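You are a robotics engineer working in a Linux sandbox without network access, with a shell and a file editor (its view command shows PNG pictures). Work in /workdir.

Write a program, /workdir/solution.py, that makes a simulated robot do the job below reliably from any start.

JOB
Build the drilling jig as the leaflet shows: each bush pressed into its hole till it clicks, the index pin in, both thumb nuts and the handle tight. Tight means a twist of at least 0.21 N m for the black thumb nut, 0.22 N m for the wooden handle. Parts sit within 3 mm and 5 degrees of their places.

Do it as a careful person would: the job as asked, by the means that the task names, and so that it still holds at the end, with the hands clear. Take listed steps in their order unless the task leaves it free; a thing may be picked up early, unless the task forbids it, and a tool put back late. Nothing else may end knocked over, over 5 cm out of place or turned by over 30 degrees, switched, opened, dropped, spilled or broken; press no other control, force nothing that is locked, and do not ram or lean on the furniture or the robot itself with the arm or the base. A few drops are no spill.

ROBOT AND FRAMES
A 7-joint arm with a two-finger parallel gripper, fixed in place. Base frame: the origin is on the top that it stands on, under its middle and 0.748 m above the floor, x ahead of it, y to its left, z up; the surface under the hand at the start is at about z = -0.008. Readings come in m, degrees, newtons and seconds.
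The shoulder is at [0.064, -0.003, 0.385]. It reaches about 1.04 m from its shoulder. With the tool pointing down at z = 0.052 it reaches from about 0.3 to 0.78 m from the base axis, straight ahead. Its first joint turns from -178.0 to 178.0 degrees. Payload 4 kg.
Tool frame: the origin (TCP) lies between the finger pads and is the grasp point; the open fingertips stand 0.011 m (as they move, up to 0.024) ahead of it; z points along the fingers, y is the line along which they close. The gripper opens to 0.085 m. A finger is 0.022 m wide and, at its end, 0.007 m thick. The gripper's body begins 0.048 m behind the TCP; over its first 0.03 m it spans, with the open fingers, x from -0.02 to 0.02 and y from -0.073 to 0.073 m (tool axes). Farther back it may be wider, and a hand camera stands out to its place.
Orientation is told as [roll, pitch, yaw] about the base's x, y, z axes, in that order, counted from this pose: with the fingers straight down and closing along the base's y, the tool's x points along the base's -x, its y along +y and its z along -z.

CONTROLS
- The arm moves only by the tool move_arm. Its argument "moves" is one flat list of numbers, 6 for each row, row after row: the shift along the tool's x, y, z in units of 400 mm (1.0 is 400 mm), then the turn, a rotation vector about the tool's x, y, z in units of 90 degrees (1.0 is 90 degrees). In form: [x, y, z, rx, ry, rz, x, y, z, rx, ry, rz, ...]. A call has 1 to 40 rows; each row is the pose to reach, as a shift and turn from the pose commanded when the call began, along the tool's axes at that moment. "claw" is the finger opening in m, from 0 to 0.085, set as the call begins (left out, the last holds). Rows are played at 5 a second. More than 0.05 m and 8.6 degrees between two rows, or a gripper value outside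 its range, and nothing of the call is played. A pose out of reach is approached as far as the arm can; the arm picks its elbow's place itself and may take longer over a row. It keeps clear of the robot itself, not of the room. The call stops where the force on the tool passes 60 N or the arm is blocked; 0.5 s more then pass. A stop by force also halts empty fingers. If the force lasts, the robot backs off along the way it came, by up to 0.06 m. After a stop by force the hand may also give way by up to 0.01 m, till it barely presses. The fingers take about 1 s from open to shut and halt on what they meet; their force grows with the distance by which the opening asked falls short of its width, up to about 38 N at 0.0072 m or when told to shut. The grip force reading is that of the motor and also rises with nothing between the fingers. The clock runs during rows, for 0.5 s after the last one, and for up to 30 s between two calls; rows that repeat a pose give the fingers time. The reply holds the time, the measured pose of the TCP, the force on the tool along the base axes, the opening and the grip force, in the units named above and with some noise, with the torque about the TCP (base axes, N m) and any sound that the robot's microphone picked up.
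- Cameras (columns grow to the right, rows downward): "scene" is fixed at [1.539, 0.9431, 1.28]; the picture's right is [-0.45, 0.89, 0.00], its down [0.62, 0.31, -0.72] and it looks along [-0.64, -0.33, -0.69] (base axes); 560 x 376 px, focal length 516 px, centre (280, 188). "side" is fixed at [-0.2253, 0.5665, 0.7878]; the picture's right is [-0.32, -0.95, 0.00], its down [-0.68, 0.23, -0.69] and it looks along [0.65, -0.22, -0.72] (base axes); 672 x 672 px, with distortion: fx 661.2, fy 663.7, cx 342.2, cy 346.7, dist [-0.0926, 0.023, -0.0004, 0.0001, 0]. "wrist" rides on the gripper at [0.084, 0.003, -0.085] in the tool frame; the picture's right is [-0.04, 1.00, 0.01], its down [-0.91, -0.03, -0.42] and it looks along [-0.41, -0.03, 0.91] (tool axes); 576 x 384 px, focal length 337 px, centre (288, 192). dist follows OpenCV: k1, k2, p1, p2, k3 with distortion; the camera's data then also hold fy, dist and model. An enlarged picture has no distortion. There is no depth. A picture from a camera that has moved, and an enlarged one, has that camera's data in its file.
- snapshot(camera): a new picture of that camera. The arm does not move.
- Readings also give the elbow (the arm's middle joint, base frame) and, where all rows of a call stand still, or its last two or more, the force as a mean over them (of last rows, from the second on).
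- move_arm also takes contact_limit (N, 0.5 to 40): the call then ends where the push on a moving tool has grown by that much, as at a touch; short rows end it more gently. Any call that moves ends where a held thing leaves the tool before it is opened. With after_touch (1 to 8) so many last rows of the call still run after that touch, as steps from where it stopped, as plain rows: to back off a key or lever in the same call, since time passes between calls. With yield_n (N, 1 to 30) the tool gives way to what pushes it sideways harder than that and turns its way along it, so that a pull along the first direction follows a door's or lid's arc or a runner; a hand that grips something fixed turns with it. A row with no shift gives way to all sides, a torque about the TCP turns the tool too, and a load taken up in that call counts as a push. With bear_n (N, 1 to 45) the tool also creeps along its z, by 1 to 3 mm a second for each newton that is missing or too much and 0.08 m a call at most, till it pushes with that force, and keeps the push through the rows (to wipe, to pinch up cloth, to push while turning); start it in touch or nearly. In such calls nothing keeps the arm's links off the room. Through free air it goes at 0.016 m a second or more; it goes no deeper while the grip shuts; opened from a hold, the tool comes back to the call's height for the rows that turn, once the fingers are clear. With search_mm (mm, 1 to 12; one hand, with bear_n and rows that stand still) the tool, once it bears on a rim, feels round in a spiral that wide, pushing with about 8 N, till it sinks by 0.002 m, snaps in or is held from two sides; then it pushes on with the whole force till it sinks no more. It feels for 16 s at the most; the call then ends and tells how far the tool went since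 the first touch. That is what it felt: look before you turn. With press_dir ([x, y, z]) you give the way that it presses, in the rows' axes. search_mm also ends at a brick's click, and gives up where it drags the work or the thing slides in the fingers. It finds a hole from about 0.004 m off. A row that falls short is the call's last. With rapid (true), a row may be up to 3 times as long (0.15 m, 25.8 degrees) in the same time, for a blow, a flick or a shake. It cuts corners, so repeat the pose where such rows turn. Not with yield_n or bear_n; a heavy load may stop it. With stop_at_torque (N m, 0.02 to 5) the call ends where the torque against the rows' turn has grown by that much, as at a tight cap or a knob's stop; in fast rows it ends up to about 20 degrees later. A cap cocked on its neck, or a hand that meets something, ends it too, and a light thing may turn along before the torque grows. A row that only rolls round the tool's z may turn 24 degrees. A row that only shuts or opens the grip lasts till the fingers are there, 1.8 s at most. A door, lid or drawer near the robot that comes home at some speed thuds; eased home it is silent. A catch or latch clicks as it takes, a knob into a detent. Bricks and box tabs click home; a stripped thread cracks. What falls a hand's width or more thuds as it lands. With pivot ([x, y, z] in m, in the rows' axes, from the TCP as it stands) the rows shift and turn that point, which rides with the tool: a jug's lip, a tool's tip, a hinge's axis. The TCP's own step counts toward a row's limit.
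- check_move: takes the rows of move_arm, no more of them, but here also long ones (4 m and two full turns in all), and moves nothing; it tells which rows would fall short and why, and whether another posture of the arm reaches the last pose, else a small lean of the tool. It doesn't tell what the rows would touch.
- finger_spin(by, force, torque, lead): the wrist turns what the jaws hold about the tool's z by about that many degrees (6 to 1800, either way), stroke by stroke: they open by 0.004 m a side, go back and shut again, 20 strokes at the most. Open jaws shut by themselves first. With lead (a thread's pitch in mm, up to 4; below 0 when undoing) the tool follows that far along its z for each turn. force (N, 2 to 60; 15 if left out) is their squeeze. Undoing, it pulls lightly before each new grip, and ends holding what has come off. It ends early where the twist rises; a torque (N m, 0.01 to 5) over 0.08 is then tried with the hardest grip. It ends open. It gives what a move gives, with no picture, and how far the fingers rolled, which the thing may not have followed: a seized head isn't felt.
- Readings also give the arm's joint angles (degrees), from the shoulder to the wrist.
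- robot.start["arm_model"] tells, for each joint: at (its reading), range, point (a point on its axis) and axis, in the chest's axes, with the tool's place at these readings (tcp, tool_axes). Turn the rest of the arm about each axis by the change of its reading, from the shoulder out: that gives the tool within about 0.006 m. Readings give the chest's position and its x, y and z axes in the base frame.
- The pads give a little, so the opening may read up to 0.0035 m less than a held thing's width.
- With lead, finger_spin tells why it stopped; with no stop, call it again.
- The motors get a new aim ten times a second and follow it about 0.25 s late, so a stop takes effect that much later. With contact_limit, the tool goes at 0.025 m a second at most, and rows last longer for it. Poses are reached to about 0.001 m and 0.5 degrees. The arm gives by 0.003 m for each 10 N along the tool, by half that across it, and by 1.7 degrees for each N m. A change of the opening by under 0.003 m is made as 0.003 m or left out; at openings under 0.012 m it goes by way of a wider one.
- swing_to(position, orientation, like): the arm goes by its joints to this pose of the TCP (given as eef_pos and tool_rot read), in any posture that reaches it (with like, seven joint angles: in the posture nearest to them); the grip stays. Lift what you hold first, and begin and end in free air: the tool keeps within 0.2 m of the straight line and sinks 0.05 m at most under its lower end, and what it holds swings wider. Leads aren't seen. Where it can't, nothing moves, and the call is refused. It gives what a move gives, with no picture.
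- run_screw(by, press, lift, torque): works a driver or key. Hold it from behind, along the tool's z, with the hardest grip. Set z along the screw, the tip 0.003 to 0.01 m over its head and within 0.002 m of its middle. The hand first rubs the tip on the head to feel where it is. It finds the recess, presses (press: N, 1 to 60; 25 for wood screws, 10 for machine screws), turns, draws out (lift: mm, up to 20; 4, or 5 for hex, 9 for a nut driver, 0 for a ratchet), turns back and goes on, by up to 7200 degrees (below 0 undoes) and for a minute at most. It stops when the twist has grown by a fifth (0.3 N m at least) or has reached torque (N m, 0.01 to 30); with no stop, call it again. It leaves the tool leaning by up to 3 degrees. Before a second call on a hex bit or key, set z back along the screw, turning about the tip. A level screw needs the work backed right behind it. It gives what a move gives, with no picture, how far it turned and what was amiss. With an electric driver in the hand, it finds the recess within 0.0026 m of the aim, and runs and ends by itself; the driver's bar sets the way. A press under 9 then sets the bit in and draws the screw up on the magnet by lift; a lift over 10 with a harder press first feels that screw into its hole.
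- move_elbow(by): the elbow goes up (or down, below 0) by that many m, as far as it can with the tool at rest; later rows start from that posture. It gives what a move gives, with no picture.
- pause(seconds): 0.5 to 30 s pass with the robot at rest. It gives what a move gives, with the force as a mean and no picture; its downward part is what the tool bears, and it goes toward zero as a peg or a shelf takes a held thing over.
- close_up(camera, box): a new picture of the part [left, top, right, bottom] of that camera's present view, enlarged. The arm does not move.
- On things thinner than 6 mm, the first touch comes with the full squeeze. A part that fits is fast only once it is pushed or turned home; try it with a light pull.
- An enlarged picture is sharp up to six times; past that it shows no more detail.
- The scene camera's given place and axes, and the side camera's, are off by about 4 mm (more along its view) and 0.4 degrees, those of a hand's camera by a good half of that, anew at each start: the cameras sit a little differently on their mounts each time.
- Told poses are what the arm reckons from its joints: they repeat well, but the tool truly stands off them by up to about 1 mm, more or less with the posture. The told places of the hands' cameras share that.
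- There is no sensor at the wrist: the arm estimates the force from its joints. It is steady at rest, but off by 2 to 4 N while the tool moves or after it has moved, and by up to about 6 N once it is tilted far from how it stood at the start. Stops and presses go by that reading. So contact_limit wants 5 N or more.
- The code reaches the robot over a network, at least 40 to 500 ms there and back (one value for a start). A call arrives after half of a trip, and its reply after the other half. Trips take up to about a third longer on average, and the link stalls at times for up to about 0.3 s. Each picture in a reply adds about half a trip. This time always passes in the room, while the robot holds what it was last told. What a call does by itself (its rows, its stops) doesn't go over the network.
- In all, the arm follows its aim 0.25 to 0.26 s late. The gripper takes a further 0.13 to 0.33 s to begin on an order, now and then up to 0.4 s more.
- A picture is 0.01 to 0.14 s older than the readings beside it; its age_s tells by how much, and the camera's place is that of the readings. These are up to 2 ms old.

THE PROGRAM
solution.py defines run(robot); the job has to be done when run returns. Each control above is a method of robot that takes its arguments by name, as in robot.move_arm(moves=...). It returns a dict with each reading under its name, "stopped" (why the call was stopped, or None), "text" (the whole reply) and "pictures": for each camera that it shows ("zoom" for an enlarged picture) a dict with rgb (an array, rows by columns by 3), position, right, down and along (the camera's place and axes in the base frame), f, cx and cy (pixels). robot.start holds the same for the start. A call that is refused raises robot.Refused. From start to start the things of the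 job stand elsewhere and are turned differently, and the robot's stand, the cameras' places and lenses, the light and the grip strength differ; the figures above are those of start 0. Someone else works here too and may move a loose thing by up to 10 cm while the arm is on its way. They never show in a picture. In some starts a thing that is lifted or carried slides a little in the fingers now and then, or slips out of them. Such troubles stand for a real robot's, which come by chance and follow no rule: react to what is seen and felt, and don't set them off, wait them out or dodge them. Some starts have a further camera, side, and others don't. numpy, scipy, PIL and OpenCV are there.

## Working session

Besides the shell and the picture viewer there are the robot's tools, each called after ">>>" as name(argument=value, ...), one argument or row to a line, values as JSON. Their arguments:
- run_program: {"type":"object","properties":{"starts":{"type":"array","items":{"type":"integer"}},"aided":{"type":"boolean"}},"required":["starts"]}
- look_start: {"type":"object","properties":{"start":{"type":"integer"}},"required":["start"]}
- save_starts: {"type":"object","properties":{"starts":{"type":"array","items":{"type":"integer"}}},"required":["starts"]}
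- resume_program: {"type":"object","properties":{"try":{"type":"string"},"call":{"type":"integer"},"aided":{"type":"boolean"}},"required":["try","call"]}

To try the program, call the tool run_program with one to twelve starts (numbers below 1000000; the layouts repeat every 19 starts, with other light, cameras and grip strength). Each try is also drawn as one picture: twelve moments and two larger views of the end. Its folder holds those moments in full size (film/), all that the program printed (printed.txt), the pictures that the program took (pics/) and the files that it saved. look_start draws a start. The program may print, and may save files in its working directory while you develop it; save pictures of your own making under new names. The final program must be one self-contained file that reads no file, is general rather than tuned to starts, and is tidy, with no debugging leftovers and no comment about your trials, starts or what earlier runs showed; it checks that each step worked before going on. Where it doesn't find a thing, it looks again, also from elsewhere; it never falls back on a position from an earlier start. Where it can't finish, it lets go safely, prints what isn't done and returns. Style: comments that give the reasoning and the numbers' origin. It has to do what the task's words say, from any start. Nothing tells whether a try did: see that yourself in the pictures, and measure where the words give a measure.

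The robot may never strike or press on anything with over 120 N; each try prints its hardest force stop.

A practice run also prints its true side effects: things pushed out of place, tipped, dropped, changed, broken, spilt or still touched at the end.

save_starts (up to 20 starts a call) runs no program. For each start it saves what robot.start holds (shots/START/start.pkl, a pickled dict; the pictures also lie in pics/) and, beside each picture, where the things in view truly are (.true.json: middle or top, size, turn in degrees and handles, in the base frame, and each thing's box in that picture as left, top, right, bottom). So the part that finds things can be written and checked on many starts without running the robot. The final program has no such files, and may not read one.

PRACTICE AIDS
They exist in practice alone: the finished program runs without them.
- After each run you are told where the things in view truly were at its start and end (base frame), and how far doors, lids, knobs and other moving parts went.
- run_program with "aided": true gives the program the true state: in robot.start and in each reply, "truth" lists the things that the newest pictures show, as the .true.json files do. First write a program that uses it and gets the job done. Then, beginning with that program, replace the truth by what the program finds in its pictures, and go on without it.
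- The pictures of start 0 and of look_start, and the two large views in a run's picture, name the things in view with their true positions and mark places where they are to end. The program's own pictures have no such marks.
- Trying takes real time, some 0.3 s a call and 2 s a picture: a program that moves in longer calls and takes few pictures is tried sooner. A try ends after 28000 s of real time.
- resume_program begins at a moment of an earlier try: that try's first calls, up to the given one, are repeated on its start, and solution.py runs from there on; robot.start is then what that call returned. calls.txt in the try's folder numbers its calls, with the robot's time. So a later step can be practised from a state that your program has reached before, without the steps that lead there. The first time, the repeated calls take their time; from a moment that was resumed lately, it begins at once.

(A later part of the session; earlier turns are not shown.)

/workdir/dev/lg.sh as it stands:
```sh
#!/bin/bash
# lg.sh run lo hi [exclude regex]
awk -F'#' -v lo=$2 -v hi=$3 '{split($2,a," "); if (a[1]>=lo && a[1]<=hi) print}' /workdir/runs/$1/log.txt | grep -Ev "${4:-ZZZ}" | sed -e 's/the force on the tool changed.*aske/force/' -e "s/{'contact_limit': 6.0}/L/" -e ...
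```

>>> run_program(
  starts=[112,113,114,115,116,117,118,202,199,204,205,201],
)

```text
start 112: the program ran to its end; ended at 2039 s after 727 calls; force stops 0; side effects: none; picture: runs/025_start112/film.png
truly, at the start (base frame, m): jig plate middle [0.511, 0.24, 0.031], turned -14.0 degrees; red index pin middle [0.199, 0.394, 0.02], turned 79.0 degrees; beech fence middle [0.438, 0.369, 0.009], turned 168.0 degrees; aluminium spacer middle [0.805, 0.314, 0.004], turned -86.0 degrees; aluminium spacer middle [0.594, 0.433, 0.004], turned -39.0 degrees; gold drill bush middle [0.399, 0.057, 0.009], turned 21.0 degrees; gold drill bush middle [0.313, 0.168, 0.009], turned 96.0 degrees; silver drill bush middle [0.338, 0.281, 0.009], turned -96.0 degrees; silver drill bush middle [0.234, 0.013, 0.009], turned 79.0 degrees; silver drill bush middle [0.12, 0.4, 0.009], turned -21.0 degrees; silver drill bush middle [0.252, 0.34, 0.009], turned -44.0 degrees; gold drill bush middle [0.323, 0.23, 0.009], turned 168.0 degrees; black thumb nut middle [0.653, 0.02, 0.009], turned 171.0 degrees; black thumb nut middle [0.564, 0.105, 0.009], turned -13.0 degrees; wooden handle middle [0.757, 0.155, 0.018], turned 116.0 degrees; drilled block middle [0.166, 0.21, 0.011], turned -167.0 degrees
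truly, at the end (base frame, m): jig plate middle [0.511, 0.241, 0.031], turned -14.0 degrees; red index pin middle [0.394, 0.235, 0.026], turned 84.0 degrees; beech fence middle [0.52, 0.276, 0.033], turned 166.0 degrees; aluminium spacer middle [0.602, 0.254, 0.046], turned -160.0 degrees; aluminium spacer middle [0.437, 0.296, 0.046], turned -38.0 degrees; gold drill bush middle [0.611, 0.179, 0.022], turned 87.0 degrees; gold drill bush middle [0.456, 0.219, 0.022], turned 153.0 degrees; silver drill bush middle [0.487, 0.211, 0.022], turned -48.0 degrees; silver drill bush middle [0.549, 0.195, 0.022], turned 60.0 degrees; silver drill bush middle [0.58, 0.187, 0.022], turned 180.0 degrees; silver drill bush middle [0.518, 0.203, 0.022], turned -46.0 degrees; gold drill bush middle [0.425, 0.227, 0.022], turned -44.0 degrees; black thumb nut middle [0.602, 0.254, 0.059], turned -176.0 degrees; black thumb nut middle [0.437, 0.296, 0.059], turned -11.0 degrees; wooden handle middle [0.52, 0.275, 0.073], turned 105.0 degrees; leaflet middle [0.358, 0.543, 0.132], turned -2.0 degrees
#725 The jig is built.
#725 real 2077 cpu 179 pics 164

start 113: the program ran to its end; ended at 2192 s after 952 calls; force stops 0; side effects: none; picture: runs/025_start113/film.png
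truly, at the start (base frame, m): jig plate middle [0.551, 0.151, 0.026], turned 43.0 degrees; red index pin middle [0.44, 0.029, 0.015], turned -148.0 degrees; beech fence middle [0.47, 0.254, 0.004], turned -144.0 degrees; aluminium spacer middle [0.575, -0.054, -0.001], turned -100.0 degrees; aluminium spacer middle [0.66, 0.467, -0.001], turned 19.0 degrees; gold drill bush middle [0.51, -0.017, 0.004], turned -110.0 degrees; gold drill bush middle [0.678, 0.11, 0.004], turned -172.0 degrees; silver drill bush middle [0.399, -0.21, 0.004], turned -138.0 degrees; silver drill bush middle [0.529, -0.131, 0.004], turned 148.0 degrees; silver drill bush middle [0.597, -0.185, 0.004], turned 171.0 degrees; silver drill bush middle [0.239, -0.052, 0.004], turned 73.0 degrees; gold drill bush middle [0.309, 0.088, 0.004], turned -11.0 degrees; black thumb nut middle [0.666, 0.278, 0.004], turned 134.0 degrees; black thumb nut middle [0.705, 0.412, 0.004], turned -22.0 degrees; wooden handle middle [0.74, 0.326, 0.013], turned 17.0 degrees; drilled block middle [0.356, -0.086, 0.042], turned -23.0 degrees
truly, at the end (base frame, m): jig plate middle [0.551, 0.151, 0.026], turned 43.0 degrees; red index pin middle [0.493, 0.049, 0.021], turned -147.0 degrees; beech fence middle [0.527, 0.176, 0.028], turned -137.0 degrees; aluminium spacer middle [0.589, 0.234, 0.041], turned -71.0 degrees; aluminium spacer middle [0.465, 0.118, 0.041], turned 30.0 degrees; gold drill bush middle [0.54, 0.093, 0.017], turned -44.0 degrees; gold drill bush middle [0.517, 0.071, 0.017], turned -81.0 degrees; silver drill bush middle [0.634, 0.18, 0.017], turned -91.0 degrees; silver drill bush middle [0.587, 0.136, 0.017], turned 88.0 degrees; silver drill bush middle [0.61, 0.158, 0.017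], turned -28.0 degrees; silver drill bush middle [0.563, 0.114, 0.017], turned -148.0 degrees; gold drill bush middle [0.657, 0.202, 0.017], turned -127.0 degrees; black thumb nut middle [0.465, 0.119, 0.054], turned 98.0 degrees; black thumb nut middle [0.59, 0.234, 0.054], turned -46.0 degrees; wooden handle middle [0.527, 0.177, 0.068], turned 76.0 degrees; leaflet middle [0.376, 0.362, 0.128], turned 41.0 degrees
#89 the gold bush slipped out of the fingers.
#425 the silver bush slipped out of the fingers.
#448 the silver bush slipped out of the fingers.
#795 the handle slipped out of the fingers.
#886 the handle on the middle stud does not go in.
#952 The jig is built.
#952 real 2350 cpu 301 pics 223

start 114: the program ran to its end; ended at 1933 s after 744 calls; force stops 0; side effects: none; picture: runs/025_start114/film.png
truly, at the start (base frame, m): jig plate middle [0.413, 0.254, 0.023], turned -176.0 degrees; red index pin middle [0.81, 0.407, 0.012], turned 61.0 degrees; beech fence middle [0.456, 0.151, 0.001], turned -179.0 degrees; aluminium spacer middle [0.075, 0.409, -0.004], turned 122.0 degrees; aluminium spacer middle [0.235, 0.529, -0.004], turned 118.0 degrees; gold drill bush middle [0.444, 0.36, 0.001], turned 60.0 degrees; gold drill bush middle [0.764, 0.163, 0.001], turned -34.0 degrees; silver drill bush middle [0.689, 0.133, 0.001], turned -140.0 degrees; silver drill bush middle [0.432, 0.437, 0.001], turned -28.0 degrees; silver drill bush middle [0.643, 0.203, 0.001], turned -73.0 degrees; silver drill bush middle [0.526, 0.361, 0.001], turned 78.0 degrees; gold drill bush middle [0.631, 0.385, 0.001], turned -17.0 degrees; black thumb nut middle [0.387, 0.377, 0.001], turned -173.0 degrees; black thumb nut middle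 [0.057, 0.355, 0.001], turned 72.0 degrees; wooden handle middle [0.193, 0.301, 0.01], turned 45.0 degrees; leaflet middle [0.483, -0.028, 0.125], turned -179.0 degrees
truly, at the end (base frame, m): jig plate middle [0.413, 0.255, 0.023], turned -176.0 degrees; red index pin middle [0.523, 0.298, 0.018], turned 174.0 degrees; beech fence middle [0.416, 0.22, 0.025], turned -176.0 degrees; aluminium spacer middle [0.331, 0.214, 0.038], turned 70.0 degrees; aluminium spacer middle [0.501, 0.226, 0.038], turned 116.0 degrees; gold drill bush middle [0.459, 0.293, 0.014], turned 137.0 degrees; gold drill bush middle [0.299, 0.281, 0.014], turned -10.0 degrees; silver drill bush middle [0.427, 0.291, 0.014], turned 132.0 degrees; silver drill bush middle [0.363, 0.286, 0.014], turned 4.0 degrees; silver drill bush middle [0.331, 0.284, 0.014], turned 14.0 degrees; silver drill bush middle [0.395, 0.288, 0.014], turned 125.0 degrees; gold drill bush middle [0.491, 0.295, 0.014], turned -23.0 degrees; black thumb nut middle [0.501, 0.226, 0.051], turned 145.0 degrees; black thumb nut middle [0.331, 0.214, 0.051], turned 10.0 degrees; wooden handle middle [0.416, 0.22, 0.065], turned 91.0 degrees; leaflet middle [0.483, -0.028, 0.125], turned -179.0 degrees
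#280 the silver bush is not where it was.
#742 The jig is built.
#742 real 2103 cpu 240 pics 179

start 115: the program ran to its end; ended at 2256 s after 842 calls; force stops 0; side effects: none; picture: runs/025_start115/film.png
truly, at the start (base frame, m): jig plate middle [0.534, 0.14, 0.025], turned 40.0 degrees; red index pin middle [0.483, -0.107, 0.014], turned -146.0 degrees; beech fence middle [0.521, 0.287, 0.003], turned 46.0 degrees; aluminium spacer middle [0.656, 0.317, -0.002], turned 129.0 degrees; aluminium spacer middle [0.679, 0.139, -0.002], turned -8.0 degrees; gold drill bush middle [0.368, 0.013, 0.003], turned -138.0 degrees; gold drill bush middle [0.345, 0.052, 0.003], turned 169.0 degrees; silver drill bush middle [0.293, 0.026, 0.003], turned 118.0 degrees; silver drill bush middle [0.255, -0.131, 0.003], turned -28.0 degrees; silver drill bush middle [0.468, -0.193, 0.003], turned -173.0 degrees; silver drill bush middle [0.324, 0.127, 0.003], turned -55.0 degrees; gold drill bush middle [0.53, -0.126, 0.003], turned -161.0 degrees; black thumb nut middle [0.739, 0.28, 0.003], turned 24.0 degrees; black thumb nut middle [0.661, 0.37, 0.003], turned 109.0 degrees; wooden handle middle [0.784, 0.11, 0.012], turned -37.0 degrees; leaflet middle [0.277, 0.292, 0.127], turned 43.0 degrees
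truly, at the end (base frame, m): jig plate middle [0.534, 0.14, 0.025], turned 40.0 degrees; red index pin middle [0.47, 0.041, 0.02], turned -128.0 degrees; beech fence middle [0.512, 0.167, 0.027], turned 40.0 degrees; aluminium spacer middle [0.577, 0.221, 0.04], turned 98.0 degrees; aluminium spacer middle [0.446, 0.112, 0.04], turned 72.0 degrees; gold drill bush middle [0.519, 0.082, 0.016], turned -140.0 degrees; gold drill bush middle [0.495, 0.061, 0.016], turned 45.0 degrees; silver drill bush middle [0.544, 0.103, 0.016], turned 100.0 degrees; silver drill bush middle [0.593, 0.144, 0.016], turned 127.0 degrees; silver drill bush middle [0.617, 0.164, 0.016], turned -162.0 degrees; silver drill bush middle [0.568, 0.123, 0.016], turned 128.0 degrees; gold drill bush middle [0.642, 0.185, 0.016], turned -83.0 degrees; black thumb nut middle [0.576, 0.221, 0.053], turned 20.0 degrees; black thumb nut middle [0.446, 0.112, 0.053], turned 61.0 degrees; wooden handle middle [0.511, 0.166, 0.067], turned -40.0 degrees; leaflet middle [0.277, 0.292, 0.127], turned 43.0 degrees
#199 the gold bush slipped out of the fingers.
#841 The jig is built.
#841 real 2320 cpu 192 pics 187

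start 116: the program ran to its end; ended at 1813 s after 734 calls; force stops 0; side effects: none; picture: runs/025_start116/film.png
truly, at the start (base frame, m): jig plate middle [0.171, -0.552, 0.028], turned -46.0 degrees; red index pin middle [-0.198, -0.35, 0.017], turned 152.0 degrees; beech fence middle [0.31, -0.525, 0.006], turned -43.0 degrees; aluminium spacer middle [0.491, -0.577, 0.001], turned 42.0 degrees; aluminium spacer middle [0.032, -0.592, 0.001], turned 87.0 degrees; gold drill bush middle [0.073, -0.331, 0.006], turned -64.0 degrees; gold drill bush middle [-0.008, -0.57, 0.006], turned -74.0 degrees; silver drill bush middle [0.073, -0.645, 0.006], turned 76.0 degrees; silver drill bush middle [0.194, -0.399, 0.006], turned 29.0 degrees; silver drill bush middle [0.027, -0.258, 0.006], turned 1.0 degrees; silver drill bush middle [0.152, -0.336, 0.006], turned -120.0 degrees; gold drill bush middle [-0.045, -0.61, 0.006], turned -34.0 degrees; black thumb nut middle [0.317, -0.756, 0.006], turned -26.0 degrees; black thumb nut middle [0.161, -0.712, 0.006], turned 161.0 degrees; wooden handle middle [0.39, -0.729, 0.015], turned -108.0 degrees; leaflet middle [0.362, -0.356, 0.129], turned -48.0 degrees
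truly, at the end (base frame, m): jig plate middle [0.171, -0.552, 0.028], turned -46.0 degrees; red index pin middle [0.069, -0.495, 0.023], turned -175.0 degrees; beech fence middle [0.197, -0.528, 0.03], turned -46.0 degrees; aluminium spacer middle [0.256, -0.59, 0.043], turned -5.0 degrees; aluminium spacer middle [0.138, -0.466, 0.043], turned 40.0 degrees; gold drill bush middle [0.091, -0.518, 0.019], turned -170.0 degrees; gold drill bush middle [0.113, -0.541, 0.019], turned 13.0 degrees; silver drill bush middle [0.201, -0.634, 0.019], turned 109.0 degrees; silver drill bush middle [0.179, -0.61, 0.019], turned 133.0 degrees; silver drill bush middle [0.135, -0.564, 0.019], turned 120.0 degrees; silver drill bush middle [0.157, -0.587, 0.019], turned 128.0 degrees; gold drill bush middle [0.224, -0.657, 0.019], turned 29.0 degrees; black thumb nut middle [0.255, -0.589, 0.056], turned -33.0 degrees; black thumb nut middle [0.138, -0.466, 0.056], turned 134.0 degrees; wooden handle middle [0.197, -0.527, 0.07], turned -165.0 degrees; leaflet middle [0.362, -0.356, 0.129], turned -48.0 degrees
#734 The jig is built.
#734 real 1927 cpu 152 pics 148

start 117: the program ran to its end; ended at 2038 s after 725 calls; force stops 0; side effects: none; picture: runs/025_start117/film.png
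truly, at the start (base frame, m): jig plate middle [0.364, -0.152, 0.022], turned -173.0 degrees; red index pin middle [0.509, -0.295, 0.011], turned 144.0 degrees; beech fence middle [0.337, -0.262, 0.0], turned 3.0 degrees; aluminium spacer middle [0.074, -0.354, -0.005], turned -6.0 degrees; aluminium spacer middle [0.117, -0.198, -0.005], turned 141.0 degrees; gold drill bush middle [0.778, -0.041, 0.0], turned -51.0 degrees; gold drill bush middle [0.755, -0.096, 0.0], turned 80.0 degrees; silver drill bush middle [0.527, -0.027, 0.0], turned 165.0 degrees; silver drill bush middle [0.401, -0.03, 0.0], turned 154.0 degrees; silver drill bush middle [0.397, 0.037, 0.0], turned -128.0 degrees; silver drill bush middle [0.671, 0.041, 0.0], turned 120.0 degrees; gold drill bush middle [0.583, -0.216, 0.0], turned -8.0 degrees; black thumb nut middle [0.112, -0.439, 0.0], turned 84.0 degrees; black thumb nut middle [0.151, -0.104, 0.0], turned 41.0 degrees; wooden handle middle [0.029, -0.272, 0.008], turned -92.0 degrees; drilled block middle [0.623, -0.104, 0.002], turned -176.0 degrees
truly, at the end (base frame, m): jig plate middle [0.365, -0.153, 0.022], turned -173.0 degrees; red index pin middle [0.471, -0.103, 0.017], turned 153.0 degrees; beech fence middle [0.369, -0.187, 0.023], turned 8.0 degrees; aluminium spacer middle [0.285, -0.199, 0.036], turned 48.0 degrees; aluminium spacer middle [0.454, -0.177, 0.036], turned -167.0 degrees; gold drill bush middle [0.408, -0.112, 0.013], turned -113.0 degrees; gold drill bush middle [0.249, -0.133, 0.013], turned 46.0 degrees; silver drill bush middle [0.376, -0.116, 0.013], turned 33.0 degrees; silver drill bush middle [0.344, -0.12, 0.013], turned 22.0 degrees; silver drill bush middle [0.312, -0.124, 0.013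], turned 25.0 degrees; silver drill bush middle [0.281, -0.128, 0.013], turned -11.0 degrees; gold drill bush middle [0.439, -0.108, 0.013], turned 56.0 degrees; black thumb nut middle [0.453, -0.177, 0.049], turned 121.0 degrees; black thumb nut middle [0.285, -0.199, 0.049], turned 39.0 degrees; wooden handle middle [0.369, -0.188, 0.063], turned 33.0 degrees; leaflet middle [0.393, -0.436, 0.123], turned -176.0 degrees
#725 The jig is built.
#725 real 2134 cpu 194 pics 169

start 118: the program ran to its end; ended at 2152 s after 775 calls; force stops 0; side effects: none; picture: runs/025_start118/film.png
truly, at the start (base frame, m): jig plate middle [0.55, 0.131, 0.023], turned -135.0 degrees; red index pin middle [0.521, 0.385, 0.012], turned -156.0 degrees; beech fence middle [0.628, 0.056, 0.001], turned -139.0 degrees; aluminium spacer middle [0.247, -0.147, -0.004], turned -72.0 degrees; aluminium spacer middle [0.344, 0.018, -0.004], turned -3.0 degrees; gold drill bush middle [0.731, 0.507, 0.001], turned 116.0 degrees; gold drill bush middle [0.365, 0.154, 0.001], turned -24.0 degrees; silver drill bush middle [0.754, 0.207, 0.001], turned 107.0 degrees; silver drill bush middle [0.856, 0.28, 0.001], turned -53.0 degrees; silver drill bush middle [0.515, 0.243, 0.001], turned -131.0 degrees; silver drill bush middle [0.921, 0.317, 0.001], turned 5.0 degrees; gold drill bush middle [0.524, 0.477, 0.001], turned 134.0 degrees; black thumb nut middle [0.506, -0.088, 0.001], turned 175.0 degrees; black thumb nut middle [0.468, -0.165, 0.001], turned 85.0 degrees; wooden handle middle [0.414, -0.06, 0.01], turned -104.0 degrees; drilled block middle [0.691, 0.348, 0.003], turned -134.0 degrees
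truly, at the end (base frame, m): jig plate middle [0.55, 0.131, 0.023], turned -135.0 degrees; red index pin middle [0.605, 0.234, 0.018], turned -169.0 degrees; beech fence middle [0.575, 0.106, 0.025], turned -135.0 degrees; aluminium spacer middle [0.514, 0.045, 0.038], turned 22.0 degrees; aluminium spacer middle [0.635, 0.165, 0.038], turned 12.0 degrees; gold drill bush middle [0.446, 0.076, 0.014], turned 79.0 degrees; gold drill bush middle [0.582, 0.212, 0.014], turned -74.0 degrees; silver drill bush middle [0.469, 0.099, 0.014], turned 73.0 degrees; silver drill bush middle [0.514, 0.144, 0.014], turned -79.0 degrees; silver drill bush middle [0.491, 0.121, 0.014], turned 70.0 degrees; silver drill bush middle [0.537, 0.167, 0.014], turned -72.0 degrees; gold drill bush middle [0.559, 0.189, 0.014], turned 165.0 degrees; black thumb nut middle [0.515, 0.046, 0.051], turned -151.0 degrees; black thumb nut middle [0.635, 0.166, 0.051], turned 106.0 degrees; wooden handle middle [0.575, 0.106, 0.065], turned -85.0 degrees; leaflet middle [0.727, -0.059, 0.124], turned -134.0 degrees
#563 the spacer is not where it was.
#772 The jig is built.
#772 real 2155 cpu 212 pics 181

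start 202: the program ran to its end; ended at 1910 s after 722 calls; force stops 0; side effects: none; picture: runs/025_start202/film.png
truly, at the start (base frame, m): jig plate middle [0.714, 0.16, 0.03], turned -39.0 degrees; red index pin middle [0.621, 0.062, 0.019], turned 41.0 degrees; beech fence middle [0.43, 0.264, 0.008], turned 55.0 degrees; aluminium spacer middle [0.544, 0.37, 0.003], turned -62.0 degrees; aluminium spacer middle [0.91, 0.333, 0.003], turned 3.0 degrees; gold drill bush middle [0.294, -0.049, 0.008], turned 33.0 degrees; gold drill bush middle [0.5, -0.132, 0.008], turned -69.0 degrees; silver drill bush middle [0.271, 0.05, 0.008], turned -2.0 degrees; silver drill bush middle [0.316, 0.079, 0.008], turned -156.0 degrees; silver drill bush middle [0.528, 0.064, 0.008], turned 142.0 degrees; silver drill bush middle [0.56, -0.108, 0.008], turned -23.0 degrees; gold drill bush middle [0.42, 0.146, 0.008], turned -112.0 degrees; black thumb nut middle [0.52, 0.172, 0.008], turned 69.0 degrees; black thumb nut middle [0.703, 0.383, 0.008], turned -132.0 degrees; wooden handle middle [0.824, 0.358, 0.017], turned 14.0 degrees; drilled block middle [0.456, -0.033, 0.01], turned 50.0 degrees
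truly, at the end (base frame, m): jig plate middle [0.689, 0.136, 0.03], turned -60.0 degrees; red index pin middle [0.603, 0.215, 0.025], turned 0.0 degrees; beech fence middle [0.719, 0.154, 0.032], turned -60.0 degrees; aluminium spacer middle [0.761, 0.08, 0.045], turned -173.0 degrees; aluminium spacer middle [0.677, 0.227, 0.045], turned -23.0 degrees; gold drill bush middle [0.634, 0.16, 0.022], turned 116.0 degrees; gold drill bush middle [0.715, 0.022, 0.022], turned 179.0 degrees; silver drill bush middle [0.65, 0.132, 0.022], turned -87.0 degrees; silver drill bush middle [0.683, 0.077, 0.022], turned -109.0 degrees; silver drill bush middle [0.667, 0.105, 0.022], turned -106.0 degrees; silver drill bush middle [0.699, 0.049, 0.022], turned 105.0 degrees; gold drill bush middle [0.618, 0.187, 0.022], turned -89.0 degrees; black thumb nut middle [0.762, 0.08, 0.058], turned 40.0 degrees; black thumb nut middle [0.676, 0.227, 0.058], turned -161.0 degrees; wooden handle middle [0.719, 0.154, 0.072], turned -98.0 degrees; drilled block middle [0.456, -0.033, 0.01], turned 50.0 degrees
#722 The jig is built.
#722 real 1947 cpu 128 pics 147

start 199: the program ran to its end; ended at 2080 s after 812 calls; force stops 0; side effects: none; picture: runs/025_start199/film.png
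truly, at the start (base frame, m): jig plate middle [0.639, 0.067, 0.024], turned 161.0 degrees; red index pin middle [0.506, -0.087, 0.013], turned 40.0 degrees; beech fence middle [0.505, 0.325, 0.002], turned 45.0 degrees; aluminium spacer middle [0.636, 0.36, -0.003], turned 146.0 degrees; aluminium spacer middle [0.616, 0.312, -0.003], turned 156.0 degrees; gold drill bush middle [0.393, 0.158, 0.002], turned -28.0 degrees; gold drill bush middle [0.368, -0.259, 0.002], turned -35.0 degrees; silver drill bush middle [0.249, -0.113, 0.002], turned -98.0 degrees; silver drill bush middle [0.36, 0.109, 0.002], turned 75.0 degrees; silver drill bush middle [0.474, 0.218, 0.002], turned -64.0 degrees; silver drill bush middle [0.332, 0.042, 0.002], turned -40.0 degrees; gold drill bush middle [0.325, 0.14, 0.002], turned 8.0 degrees; black thumb nut middle [0.76, 0.257, 0.002], turned -57.0 degrees; black thumb nut middle [0.791, 0.214, 0.002], turned -129.0 degrees; wooden handle middle [0.705, 0.324, 0.011], turned 174.0 degrees; drilled block middle [0.389, -0.067, 0.004], turned 36.0 degrees
truly, at the end (base frame, m): jig plate middle [0.639, 0.067, 0.024], turned 162.0 degrees; red index pin middle [0.756, 0.064, 0.019], turned 55.0 degrees; beech fence middle [0.627, 0.034, 0.026], turned -19.0 degrees; aluminium spacer middle [0.709, 0.006, 0.039], turned -159.0 degrees; aluminium spacer middle [0.548, 0.061, 0.039], turned 152.0 degrees; gold drill bush middle [0.695, 0.085, 0.016], turned 111.0 degrees; gold drill bush middle [0.544, 0.136, 0.016], turned -122.0 degrees; silver drill bush middle [0.604, 0.115, 0.016], turned -140.0 degrees; silver drill bush middle [0.665, 0.095, 0.016], turned 104.0 degrees; silver drill bush middle [0.635, 0.105, 0.016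], turned 105.0 degrees; silver drill bush middle [0.574, 0.126, 0.016], turned -21.0 degrees; gold drill bush middle [0.726, 0.075, 0.016], turned 119.0 degrees; black thumb nut middle [0.708, 0.007, 0.052], turned -104.0 degrees; black thumb nut middle [0.547, 0.061, 0.052], turned -161.0 degrees; wooden handle middle [0.628, 0.034, 0.066], turned 54.0 degrees; drilled block middle [0.389, -0.067, 0.004], turned 36.0 degrees
#212 the gold bush slipped out of the fingers.
#807 The jig is built.
#807 real 2199 cpu 194 pics 171

start 204: the program ran to its end; ended at 1972 s after 851 calls; force stops 0; side effects: none; picture: runs/025_start204/film.png
truly, at the start (base frame, m): jig plate middle [0.478, 0.218, 0.029], turned 177.0 degrees; red index pin middle [0.648, 0.16, 0.018], turned 11.0 degrees; beech fence middle [0.452, 0.082, 0.007], turned -167.0 degrees; aluminium spacer middle [0.489, 0.352, 0.002], turned -86.0 degrees; aluminium spacer middle [0.065, 0.245, 0.002], turned 30.0 degrees; gold drill bush middle [0.752, 0.117, 0.007], turned -104.0 degrees; gold drill bush middle [0.707, 0.072, 0.007], turned -138.0 degrees; silver drill bush middle [0.721, 0.364, 0.007], turned -137.0 degrees; silver drill bush middle [0.631, 0.06, 0.007], turned 80.0 degrees; silver drill bush middle [0.74, 0.033, 0.007], turned 4.0 degrees; silver drill bush middle [0.451, 0.389, 0.007], turned 159.0 degrees; gold drill bush middle [0.545, 0.328, 0.007], turned -168.0 degrees; black thumb nut middle [0.574, 0.38, 0.007], turned 72.0 degrees; black thumb nut middle [0.247, 0.304, 0.007], turned 146.0 degrees; wooden handle middle [0.218, 0.07, 0.016], turned -147.0 degrees
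truly, at the end (base frame, m): jig plate middle [0.478, 0.218, 0.029], turned 176.0 degrees; red index pin middle [0.592, 0.246, 0.024], turned 27.0 degrees; beech fence middle [0.475, 0.183, 0.031], turned 177.0 degrees; aluminium spacer middle [0.39, 0.189, 0.044], turned -116.0 degrees; aluminium spacer middle [0.56, 0.178, 0.044], turned -62.0 degrees; gold drill bush middle [0.56, 0.248, 0.02], turned 107.0 degrees; gold drill bush middle [0.528, 0.25, 0.02], turned 121.0 degrees; silver drill bush middle [0.4, 0.258, 0.02], turned -29.0 degrees; silver drill bush middle [0.464, 0.254, 0.02], turned 103.0 degrees; silver drill bush middle [0.496, 0.252, 0.02], turned 145.0 degrees; silver drill bush middle [0.432, 0.256, 0.02], turned 101.0 degrees; gold drill bush middle [0.368, 0.26, 0.02], turned 143.0 degrees; black thumb nut middle [0.391, 0.188, 0.057], turned 50.0 degrees; black thumb nut middle [0.56, 0.177, 0.057], turned 87.0 degrees; wooden handle middle [0.476, 0.183, 0.071], turned -40.0 degrees; leaflet middle [0.498, -0.074, 0.13], turned -176.0 degrees
#635 the spacer is not where it was.
#847 The jig is built.
#847 real 2226 cpu 249 pics 197

start 205: the program ran to its end; ended at 1966 s after 828 calls; force stops 0; side effects: none; picture: runs/025_start205/film.png
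truly, at the start (base frame, m): jig plate middle [0.432, -0.132, 0.026], turned 27.0 degrees; red index pin middle [0.32, 0.042, 0.015], turned 119.0 degrees; beech fence middle [0.595, -0.016, 0.004], turned -49.0 degrees; aluminium spacer middle [0.718, -0.172, -0.001], turned -17.0 degrees; aluminium spacer middle [0.611, -0.157, -0.001], turned -166.0 degrees; gold drill bush middle [0.171, -0.103, 0.004], turned -64.0 degrees; gold drill bush middle [0.348, 0.276, 0.004], turned -177.0 degrees; silver drill bush middle [0.163, 0.085, 0.004], turned 101.0 degrees; silver drill bush middle [0.356, 0.194, 0.004], turned 61.0 degrees; silver drill bush middle [0.395, 0.234, 0.004], turned 51.0 degrees; silver drill bush middle [0.251, -0.079, 0.004], turned 28.0 degrees; gold drill bush middle [0.37, 0.0, 0.004], turned -60.0 degrees; black thumb nut middle [0.459, -0.309, 0.004], turned -104.0 degrees; black thumb nut middle [0.527, -0.221, 0.004], turned -55.0 degrees; wooden handle middle [0.614, -0.285, 0.013], turned -71.0 degrees; leaflet middle [0.668, 0.138, 0.127], turned -50.0 degrees
truly, at the end (base frame, m): jig plate middle [0.432, -0.132, 0.026], turned 27.0 degrees; red index pin middle [0.348, -0.214, 0.021], turned 89.0 degrees; beech fence middle [0.417, -0.1, 0.028], turned 27.0 degrees; aluminium spacer middle [0.34, -0.139, 0.041], turned 19.0 degrees; aluminium spacer middle [0.492, -0.063, 0.041], turned -94.0 degrees; gold drill bush middle [0.405, -0.185, 0.017], turned 84.0 degrees; gold drill bush middle [0.548, -0.113, 0.017], turned -120.0 degrees; silver drill bush middle [0.491, -0.142, 0.017], turned 59.0 degrees; silver drill bush middle [0.519, -0.127, 0.017], turned -165.0 degrees; silver drill bush middle [0.462, -0.156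, 0.017], turned 61.0 degrees; silver drill bush middle [0.433, -0.17, 0.017], turned 29.0 degrees; gold drill bush middle [0.376, -0.199, 0.017], turned -135.0 degrees; black thumb nut middle [0.34, -0.139, 0.054], turned -74.0 degrees; black thumb nut middle [0.492, -0.063, 0.054], turned -57.0 degrees; wooden handle middle [0.416, -0.101, 0.068], turned -47.0 degrees; leaflet middle [0.668, 0.138, 0.127], turned -50.0 degrees
#824 The jig is built.
#824 real 2007 cpu 152 pics 159

start 201: the program ran to its end; ended at 1903 s after 756 calls; force stops 0; side effects: none; picture: runs/025_start201/film.png
truly, at the start (base frame, m): jig plate middle [0.138, -0.556, 0.03], turned 126.0 degrees; red index pin middle [-0.131, -0.365, 0.019], turned 149.0 degrees; beech fence middle [0.268, -0.339, 0.008], turned -38.0 degrees; aluminium spacer middle [0.222, -0.404, 0.003], turned -27.0 degrees; aluminium spacer middle [0.358, -0.652, 0.003], turned 59.0 degrees; gold drill bush middle [-0.081, -0.555, 0.008], turned -119.0 degrees; gold drill bush middle [0.058, -0.255, 0.008], turned -56.0 degrees; silver drill bush middle [0.096, -0.186, 0.008], turned -161.0 degrees; silver drill bush middle [-0.024, -0.163, 0.008], turned 11.0 degrees; silver drill bush middle [0.138, -0.312, 0.008], turned 166.0 degrees; silver drill bush middle [-0.134, -0.263, 0.008], turned 178.0 degrees; gold drill bush middle [0.044, -0.155, 0.008], turned -20.0 degrees; black thumb nut middle [0.455, -0.523, 0.008], turned -72.0 degrees; black thumb nut middle [0.533, -0.604, 0.008], turned -124.0 degrees; wooden handle middle [0.28, -0.437, 0.017], turned -42.0 degrees; drilled block middle [-0.004, -0.317, 0.01], turned -39.0 degrees
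truly, at the end (base frame, m): jig plate middle [0.138, -0.556, 0.03], turned 126.0 degrees; red index pin middle [0.232, -0.627, 0.025], turned 157.0 degrees; beech fence middle [0.11, -0.577, 0.032], turned -55.0 degrees; aluminium spacer middle [0.159, -0.645, 0.045], turned -32.0 degrees; aluminium spacer middle [0.06, -0.507, 0.045], turned -31.0 degrees; gold drill bush middle [0.101, -0.444, 0.021], turned -158.0 degrees; gold drill bush middle [0.213, -0.601, 0.021], turned -21.0 degrees; silver drill bush middle [0.157, -0.522, 0.021], turned -149.0 degrees; silver drill bush middle [0.176, -0.548, 0.021], turned 123.0 degrees; silver drill bush middle [0.12, -0.47, 0.021], turned -35.0 degrees; silver drill bush middle [0.138, -0.496, 0.021], turned -173.0 degrees; gold drill bush middle [0.194, -0.574, 0.021], turned 173.0 degrees; black thumb nut middle [0.06, -0.507, 0.058], turned -106.0 degrees; black thumb nut middle [0.159, -0.645, 0.058], turned -179.0 degrees; wooden handle middle [0.109, -0.576, 0.072], turned -31.0 degrees; drilled block middle [-0.004, -0.317, 0.01], turned -39.0 degrees
#246 the silver bush slipped out of the fingers.
#754 The jig is built.
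#754 real 2041 cpu 188 pics 158
```

```bash
cd /workdir && ls; cat dev/build.sh; dev/lg.sh 025_start113 790 900 2>&1 | cut -c1-260 | head -150
```

```text
dev
pics
runs
shots
solution.py
src
start0
view
#!/bin/bash
cd /workdir; cat src/*.py "$@" > solution.py
 1749.5 #791 track pic188 Turn d [-0.85 -0.29 -0.05] -0.05 share 0.88
 1753.8 #793 . move_arm L [716.7 319.2 31.2] F [-2.0, 0.7, 0.2] Tz -0.18 w 0.0644 
 1757.1 #795 . move_arm {} [716.7 319.4 75.3] F [-1.6, 0.3, 0.5] Tz -0.1 w 0.0048 stopped in row 4: the held thing left the tool; the commanded pose is 
 1757.1 #795 PRINT Trying again: the handle slipped out of the fingers.
 1757.1 #795 assemble(the handle on the middle stud)
 1757.1 #795 bring_within_reach()
 1757.1 #795 view([716.7 319.4 -5.2], 0.42, (20, 30, 10, -15))
 1771.8 #801 find_flat(pic189, fence, Flat, -0.005169, -, aslant=False) = ([525.4 178. 12.8] t90.0 y132.6, 0.9244, 0.08333) [0.4s]
 1771.8 #802 identify(pic190, [687.7 380.7 -5.2], all, -) = (handle, [746. 380.6 6.5] t78.7 y-174.4, 0.9727) [1.7s]
 1771.8 #803 track pic? Turn d [-0.25 0.01 0. ] 1.02 share 0.40
 1771.8 #803 track pic? Turn d [ 0.03 0.02 -0. ] -0.04 share 0.48
 1771.8 #803 track pic? Turn d [-0.74 -1.34 -0. ] 0.56 share 0.50
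 1771.8 #803 identify(pic191, [572.7 202.9 36.8], all, -) = (silver bush, [551.6 199.6 42.7] t79.4 y-48.0, 0.4771) [2.5s]
 1771.8 #803 track pic? Turn d [ 1.34 -2.77 -0. ] -3.63 share 0.55
 1771.8 #803 track pic? Turn d [ 0.07 -4.12 0.01] -3.39 share 0.58
 1771.8 #803 track pic? Turn d [0.01 0.02 0.01] 0.05 share 0.50
 1771.8 #803 track pic? Turn d [-2.88 -2.72 -0. ] 0.29 share 0.62
 1771.8 #803 identify(pic191, [572.7 202.9 36.8], (handle), -, propped=True) = (None, None, 0) [4.4s]
 1771.8 #804 track pic? Turn d [-0. 0. 0.] -0.01 share 0.57
 1771.8 #804 track pic? Turn d [-0. 0. 0.] -0.02 share 0.58
 1771.8 #804 track pic? Turn d [-0.45 2.66 0.01] 5.82 share 0.53
 1771.8 #804 identify(pic192, [679.4 218.3 18.8], all, -) = (spacer, [677.6 207.4 31.8] t90.0 y42.3, 0.5752) [2.4s]
 1771.8 #804 identify(pic192, [679.4 218.3 18.8], (handle), -, propped=True) = (None, None, 0) [2.6s]
 1771.8 #805 track pic? Turn d [-0.32 0.25 -0.01] -2.85 share 0.77
 1771.8 #805 track pic? Turn d [ 0.07 0.21 -0.01] -2.85 share 0.77
 1771.8 #805 track pic? Turn d [-2.01 -0.84 0.01] -5.1 share 0.58
 1771.8 #805 identify(pic193, [575.8 92.3 18.8], all, -) = (None, None, 0) [2.2s]
 1771.8 #806 track pic? Turn d [-0.04 -0.04 0. ] 0.2 share 0.63
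 1771.8 #806 track pic? Turn d [-0.05 -0.02 0. ] 0.2 share 0.63
 1771.8 #806 track pic? Turn d [ 0.06 -0. 0. ] 0.2 share 0.46
 1771.8 #806 track pic? Turn d [ 0. 0.08 -0.01] -5.78 share 0.64
 1771.8 #806 identify(pic194, [648.6 160.9 18.8], all, -) = (None, None, 0) [2.5s]
 1771.8 #806 take(<handle [746. 380.6 6.5] t78.7 y-174.4>, the handle on the middle stud)
 1771.8 #806 inspect(<handle [746. 380.6 6.5] t78.7 y-174.4>)
 1771.8 #806 view([715.8 377.6 12.6], 0.22, (30, 20, 40, 10, -15, 50, -30), of=<handle [746. 380.6 6.5] t78.7 y-174.4>)
 1796.4 #808 track pic? Turn d [ 0.07 -0.06 -0.19] -0.01 share 0.97
 1796.4 #808 identify(pic195, [715.8 377.6 -5.2], all, -) = (handle, [746.1 380.8 6.1] t78.7 y-173.9, 0.9712) [1.9s]
 1796.4 #809 = <handle [746.1 380.8 6.1] t78.7 y-173.9> [2.4s]
 1796.4 #809 plan(<handle [746.1 380.8 6.1] t78.7 y-173.9>, the handle on the middle stud) = grasp 6.5 lean 35 o64 w40 hold [-29.4 -0. 51. ] t136.3 y-0.0 [0.2s]
 1805.6 #813 track pic197 Turn d [ 0.99 0.36 -0.15] 0.12 share 0.89
 1812.5 #818 . move_arm L [694.6 375.2 30.4] F [-0.6, 0.0, -0.9] Tz -0.13 w 0.0644 
 1815.7 #820 = True [2.8s]
 1815.7 #820 insert(the handle on the middle stud)
 1815.7 #821 track_in_hand pic198 ndar d [-0.79 0.4 0.49] [0. 0. 0.] share 1.00
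 1815.7 #821 ROUTE 3 maxz 0.22 off 0.06 len 0.51 direct 0.27 dq 104
 1825.0 #826 track_in_hand pic199 ndar d [ 0.19 -0.35 1.24] [-0. -0. -0.] share 1.00
 1825.0 #827 track pic200 Asse d [-0.49 -0.5 -0.06] -0.03 share 0.94
 1831.2 #831 . move_arm L [539.6 169. 114.7] F [-2.8, 1.5, 1.2] Tz 0.14 w 0.0392 stopped in row 6: force 
 1832.9 #832 . move_arm {'contact_limit': 12.0} [540.1 168.8 114.7] F [-3.0, 1.0, 0.3] Tz 0.13 w 0.0392 stopped in row 5: force 
 1834.2 #834 track_in_hand pic201 ndar d [-0.01 -0.04 0.03] [-0. 0.01 -0. ] share 1.00
 1834.2 #835 track pic202 Asse d [ 0.11 -0.04 0.16] -0.0 share 0.94
 1841.3 #840 . move_arm L [541.1 168.4 114.5] F [-2.3, 0.6, 0.0] Tz 0.11 w 0.0392 stopped in row 7: force 
 1843.1 #841 . move_arm {'contact_limit': 12.0} [541.5 168.1 114.3] F [-2.7, 0.2, -0.4] Tz -0.03 w 0.0392 stopped in row 6: force 
 1844.9 #842 . move_arm {'contact_limit': 12.0} [541.3 167.7 113.9] F [-2.7, 0.5, 0.3] Tz 0.13 w 0.0392 stopped in row 6: force 
 1846.8 #843 . move_arm {'contact_limit': 12.0} [541. 168.2 113.6] F [-2.7, -1.4, -0.5] Tz 0.11 w 0.0392 stopped in row 6: force 
 1848.7 #844 . move_arm {'contact_limit': 12.0} [540.9 168.4 114.1] F [-1.8, -0.9, 0.4] Tz 0.08 w 0.0392 stopped in row 6: force 
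 1849.9 #846 track_in_hand pic203 ndar d [ 0. 0.02 -0.05] [-0. 0.01 -0. ] share 1.00
 1849.9 #847 track pic204 Asse d [-0.03 0.06 -0.41] 0.01 share 0.94
 1856.1 #851 . move_arm L [538.6 169.8 114.5] F [-1.4, 1.3, -0.3] Tz 0.2 w 0.0392 stopped in row 6: force 
 1857.9 #852 . move_arm {'contact_limit': 12.0} [539.1 169.7 114.5] F [-2.2, 1.4, 0.5] Tz 0.19 w 0.0392 stopped in row 6: force 
 1859.2 #854 track_in_hand pic205 ndar d [-0.31 0.02 0.33] [-0. 0.01 -0. ] share 1.00
 1859.2 #855 track pic206 Asse d [0.14 0.27 0.17] -0.01 share 0.94
 1866.1 #860 . move_arm L [540.2 170.9 114.7] F [-2.3, 0.7, 0.9] Tz 0.17 w 0.0392 stopped in row 6: force 
 1868.0 #861 . move_arm {'contact_limit': 12.0} [540.6 170.8 114.7] F [-2.8, 0.1, 1.0] Tz 0.06 w 0.0392 stopped in row 6: force 
 1869.3 #863 track_in_hand pic207 ndar d [-0.03 -0.01 0.08] [-0. 0.01 -0. ] share 1.00
 1869.3 #864 track pic208 Asse d [-0.16 -0.01 0.14] -0.01 share 0.92
 1876.6 #869 . move_arm L [539.3 168.5 114.5] F [-1.8, 0.9, 0.3] Tz 0.06 w 0.0392 stopped in row 7: force 
 1878.5 #870 . move_arm {'contact_limit': 12.0} [539.6 168. 114.2] F [-1.3, 1.5, -0.4] Tz 0.17 w 0.0392 stopped in row 6: force 
 1880.4 #871 . move_arm {'contact_limit': 12.0} [538.8 168.3 114.2] F [-1.9, 0.3, -0.3] Tz 0.11 w 0.0392 stopped in row 6: force 
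 1881.6 #873 track_in_hand pic209 ndar d [ 0.03 -0. 0.27] [-0. 0. -0.] share 1.00
 1881.6 #874 track pic210 Asse d [ 0.08 -0.27 -0.08] 0.02 share 0.92
 1886.1 #876 . move_arm L [542.1 167.8 114.8] F [-2.8, 1.0, 0.6] Tz 0.07 w 0.0392 stopped in row 6: force 
 1888.0 #877 . move_arm {'contact_limit': 12.0} [542.6 167.9 114.6] F [-0.8, 0.8, 0.2] Tz 0.2 w 0.0392 stopped in row 6: force 
 1889.3 #879 track_in_hand pic211 ndar d [-0.28 0.01 0.27] [-0. 0. -0.] share 0.99
 1889.3 #880 track pic212 Asse d [ 0.04 -0.05 -0.08] -0.03 share 0.92
 1894.7 #883 . move_arm L [538.5 170.3 114.4] F [-1.7, 1.1, 0.8] Tz 0.06 w 0.0392 stopped in row 7: force 
 1896.6 #884 . move_arm {'contact_limit': 12.0} [538.7 170.1 114.4] F [-1.7, 0.1, 0.5] Tz 0.03 w 0.0392 stopped in row 6: force 
 1897.8 #886 track_in_hand pic213 ndar d [-0.06 -0.02 0.11] [-0. 0.01 -0. ] share 0.99
 1897.8 #886 PRINT Trying again: the handle on the middle stud does not go in.
 1897.8 #886 assemble(the handle on the middle stud)
 1897.8 #886 put_down(the handle on the middle stud)
 1897.8 #886 plan(<handle [ 610. -140.9 6.5] t78.7 y150.0>, the handle on the middle stud) = grasp 6.6 lean 35 o64 w40 hold [-29.4 0. 51. ] t136.3 y-0.0 [0.2s]
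 1897.8 #886 ROUTE 3 maxz 0.28 off 0.04 len 0.66 direct 0.29 dq 149
 1912.2 #891 . move_arm L [ 562.5 -112.8 40.6] F [-0.3, 1.8, -1.3] Tz -0.16 w 0.0392 
 1914.7 #892 . move_arm L [ 563.3 -112.5 31.8] F [-1.8, 0.0, 0.4] Tz 0.12 w 0.0392 stopped in row 9: force 
 1916.0 #893 bring_within_reach()
 1916.0 #893 take(<handle [ 610. -140.9 6.5] t78.7 y150.0>, the handle on the middle stud)
 1916.0 #893 inspect(<handle [ 610. -140.9 6.5] t78.7 y150.0>)
 1916.0 #893 view([ 583.7 -125.7 12.6], 0.22, (30, 20, 40, 10, -15, 50, -30), of=<handle [ 610. -140.9 6.5] t78.7 y150.0>)
 1923.7 #898 identify(pic214, [ 583.7 -125.7 -5.2], all, -) = (handle, [ 609.9 -138.5 6.3] t78.7 y152.3, 0.9793) [1.5s]
 1923.7 #899 = <handle [ 609.9 -138.5 6.3] t78.7 y152.3> [2.0s]
 1923.7 #899 plan(<handle [ 609.9 -138.5 6.3] t78.7 y152.3>, the handle on the middle stud) = grasp 6.6 lean 35 o64 w40 hold [-29.4 0. 51. ] t136.3 y-0.0 [0.2s]
```

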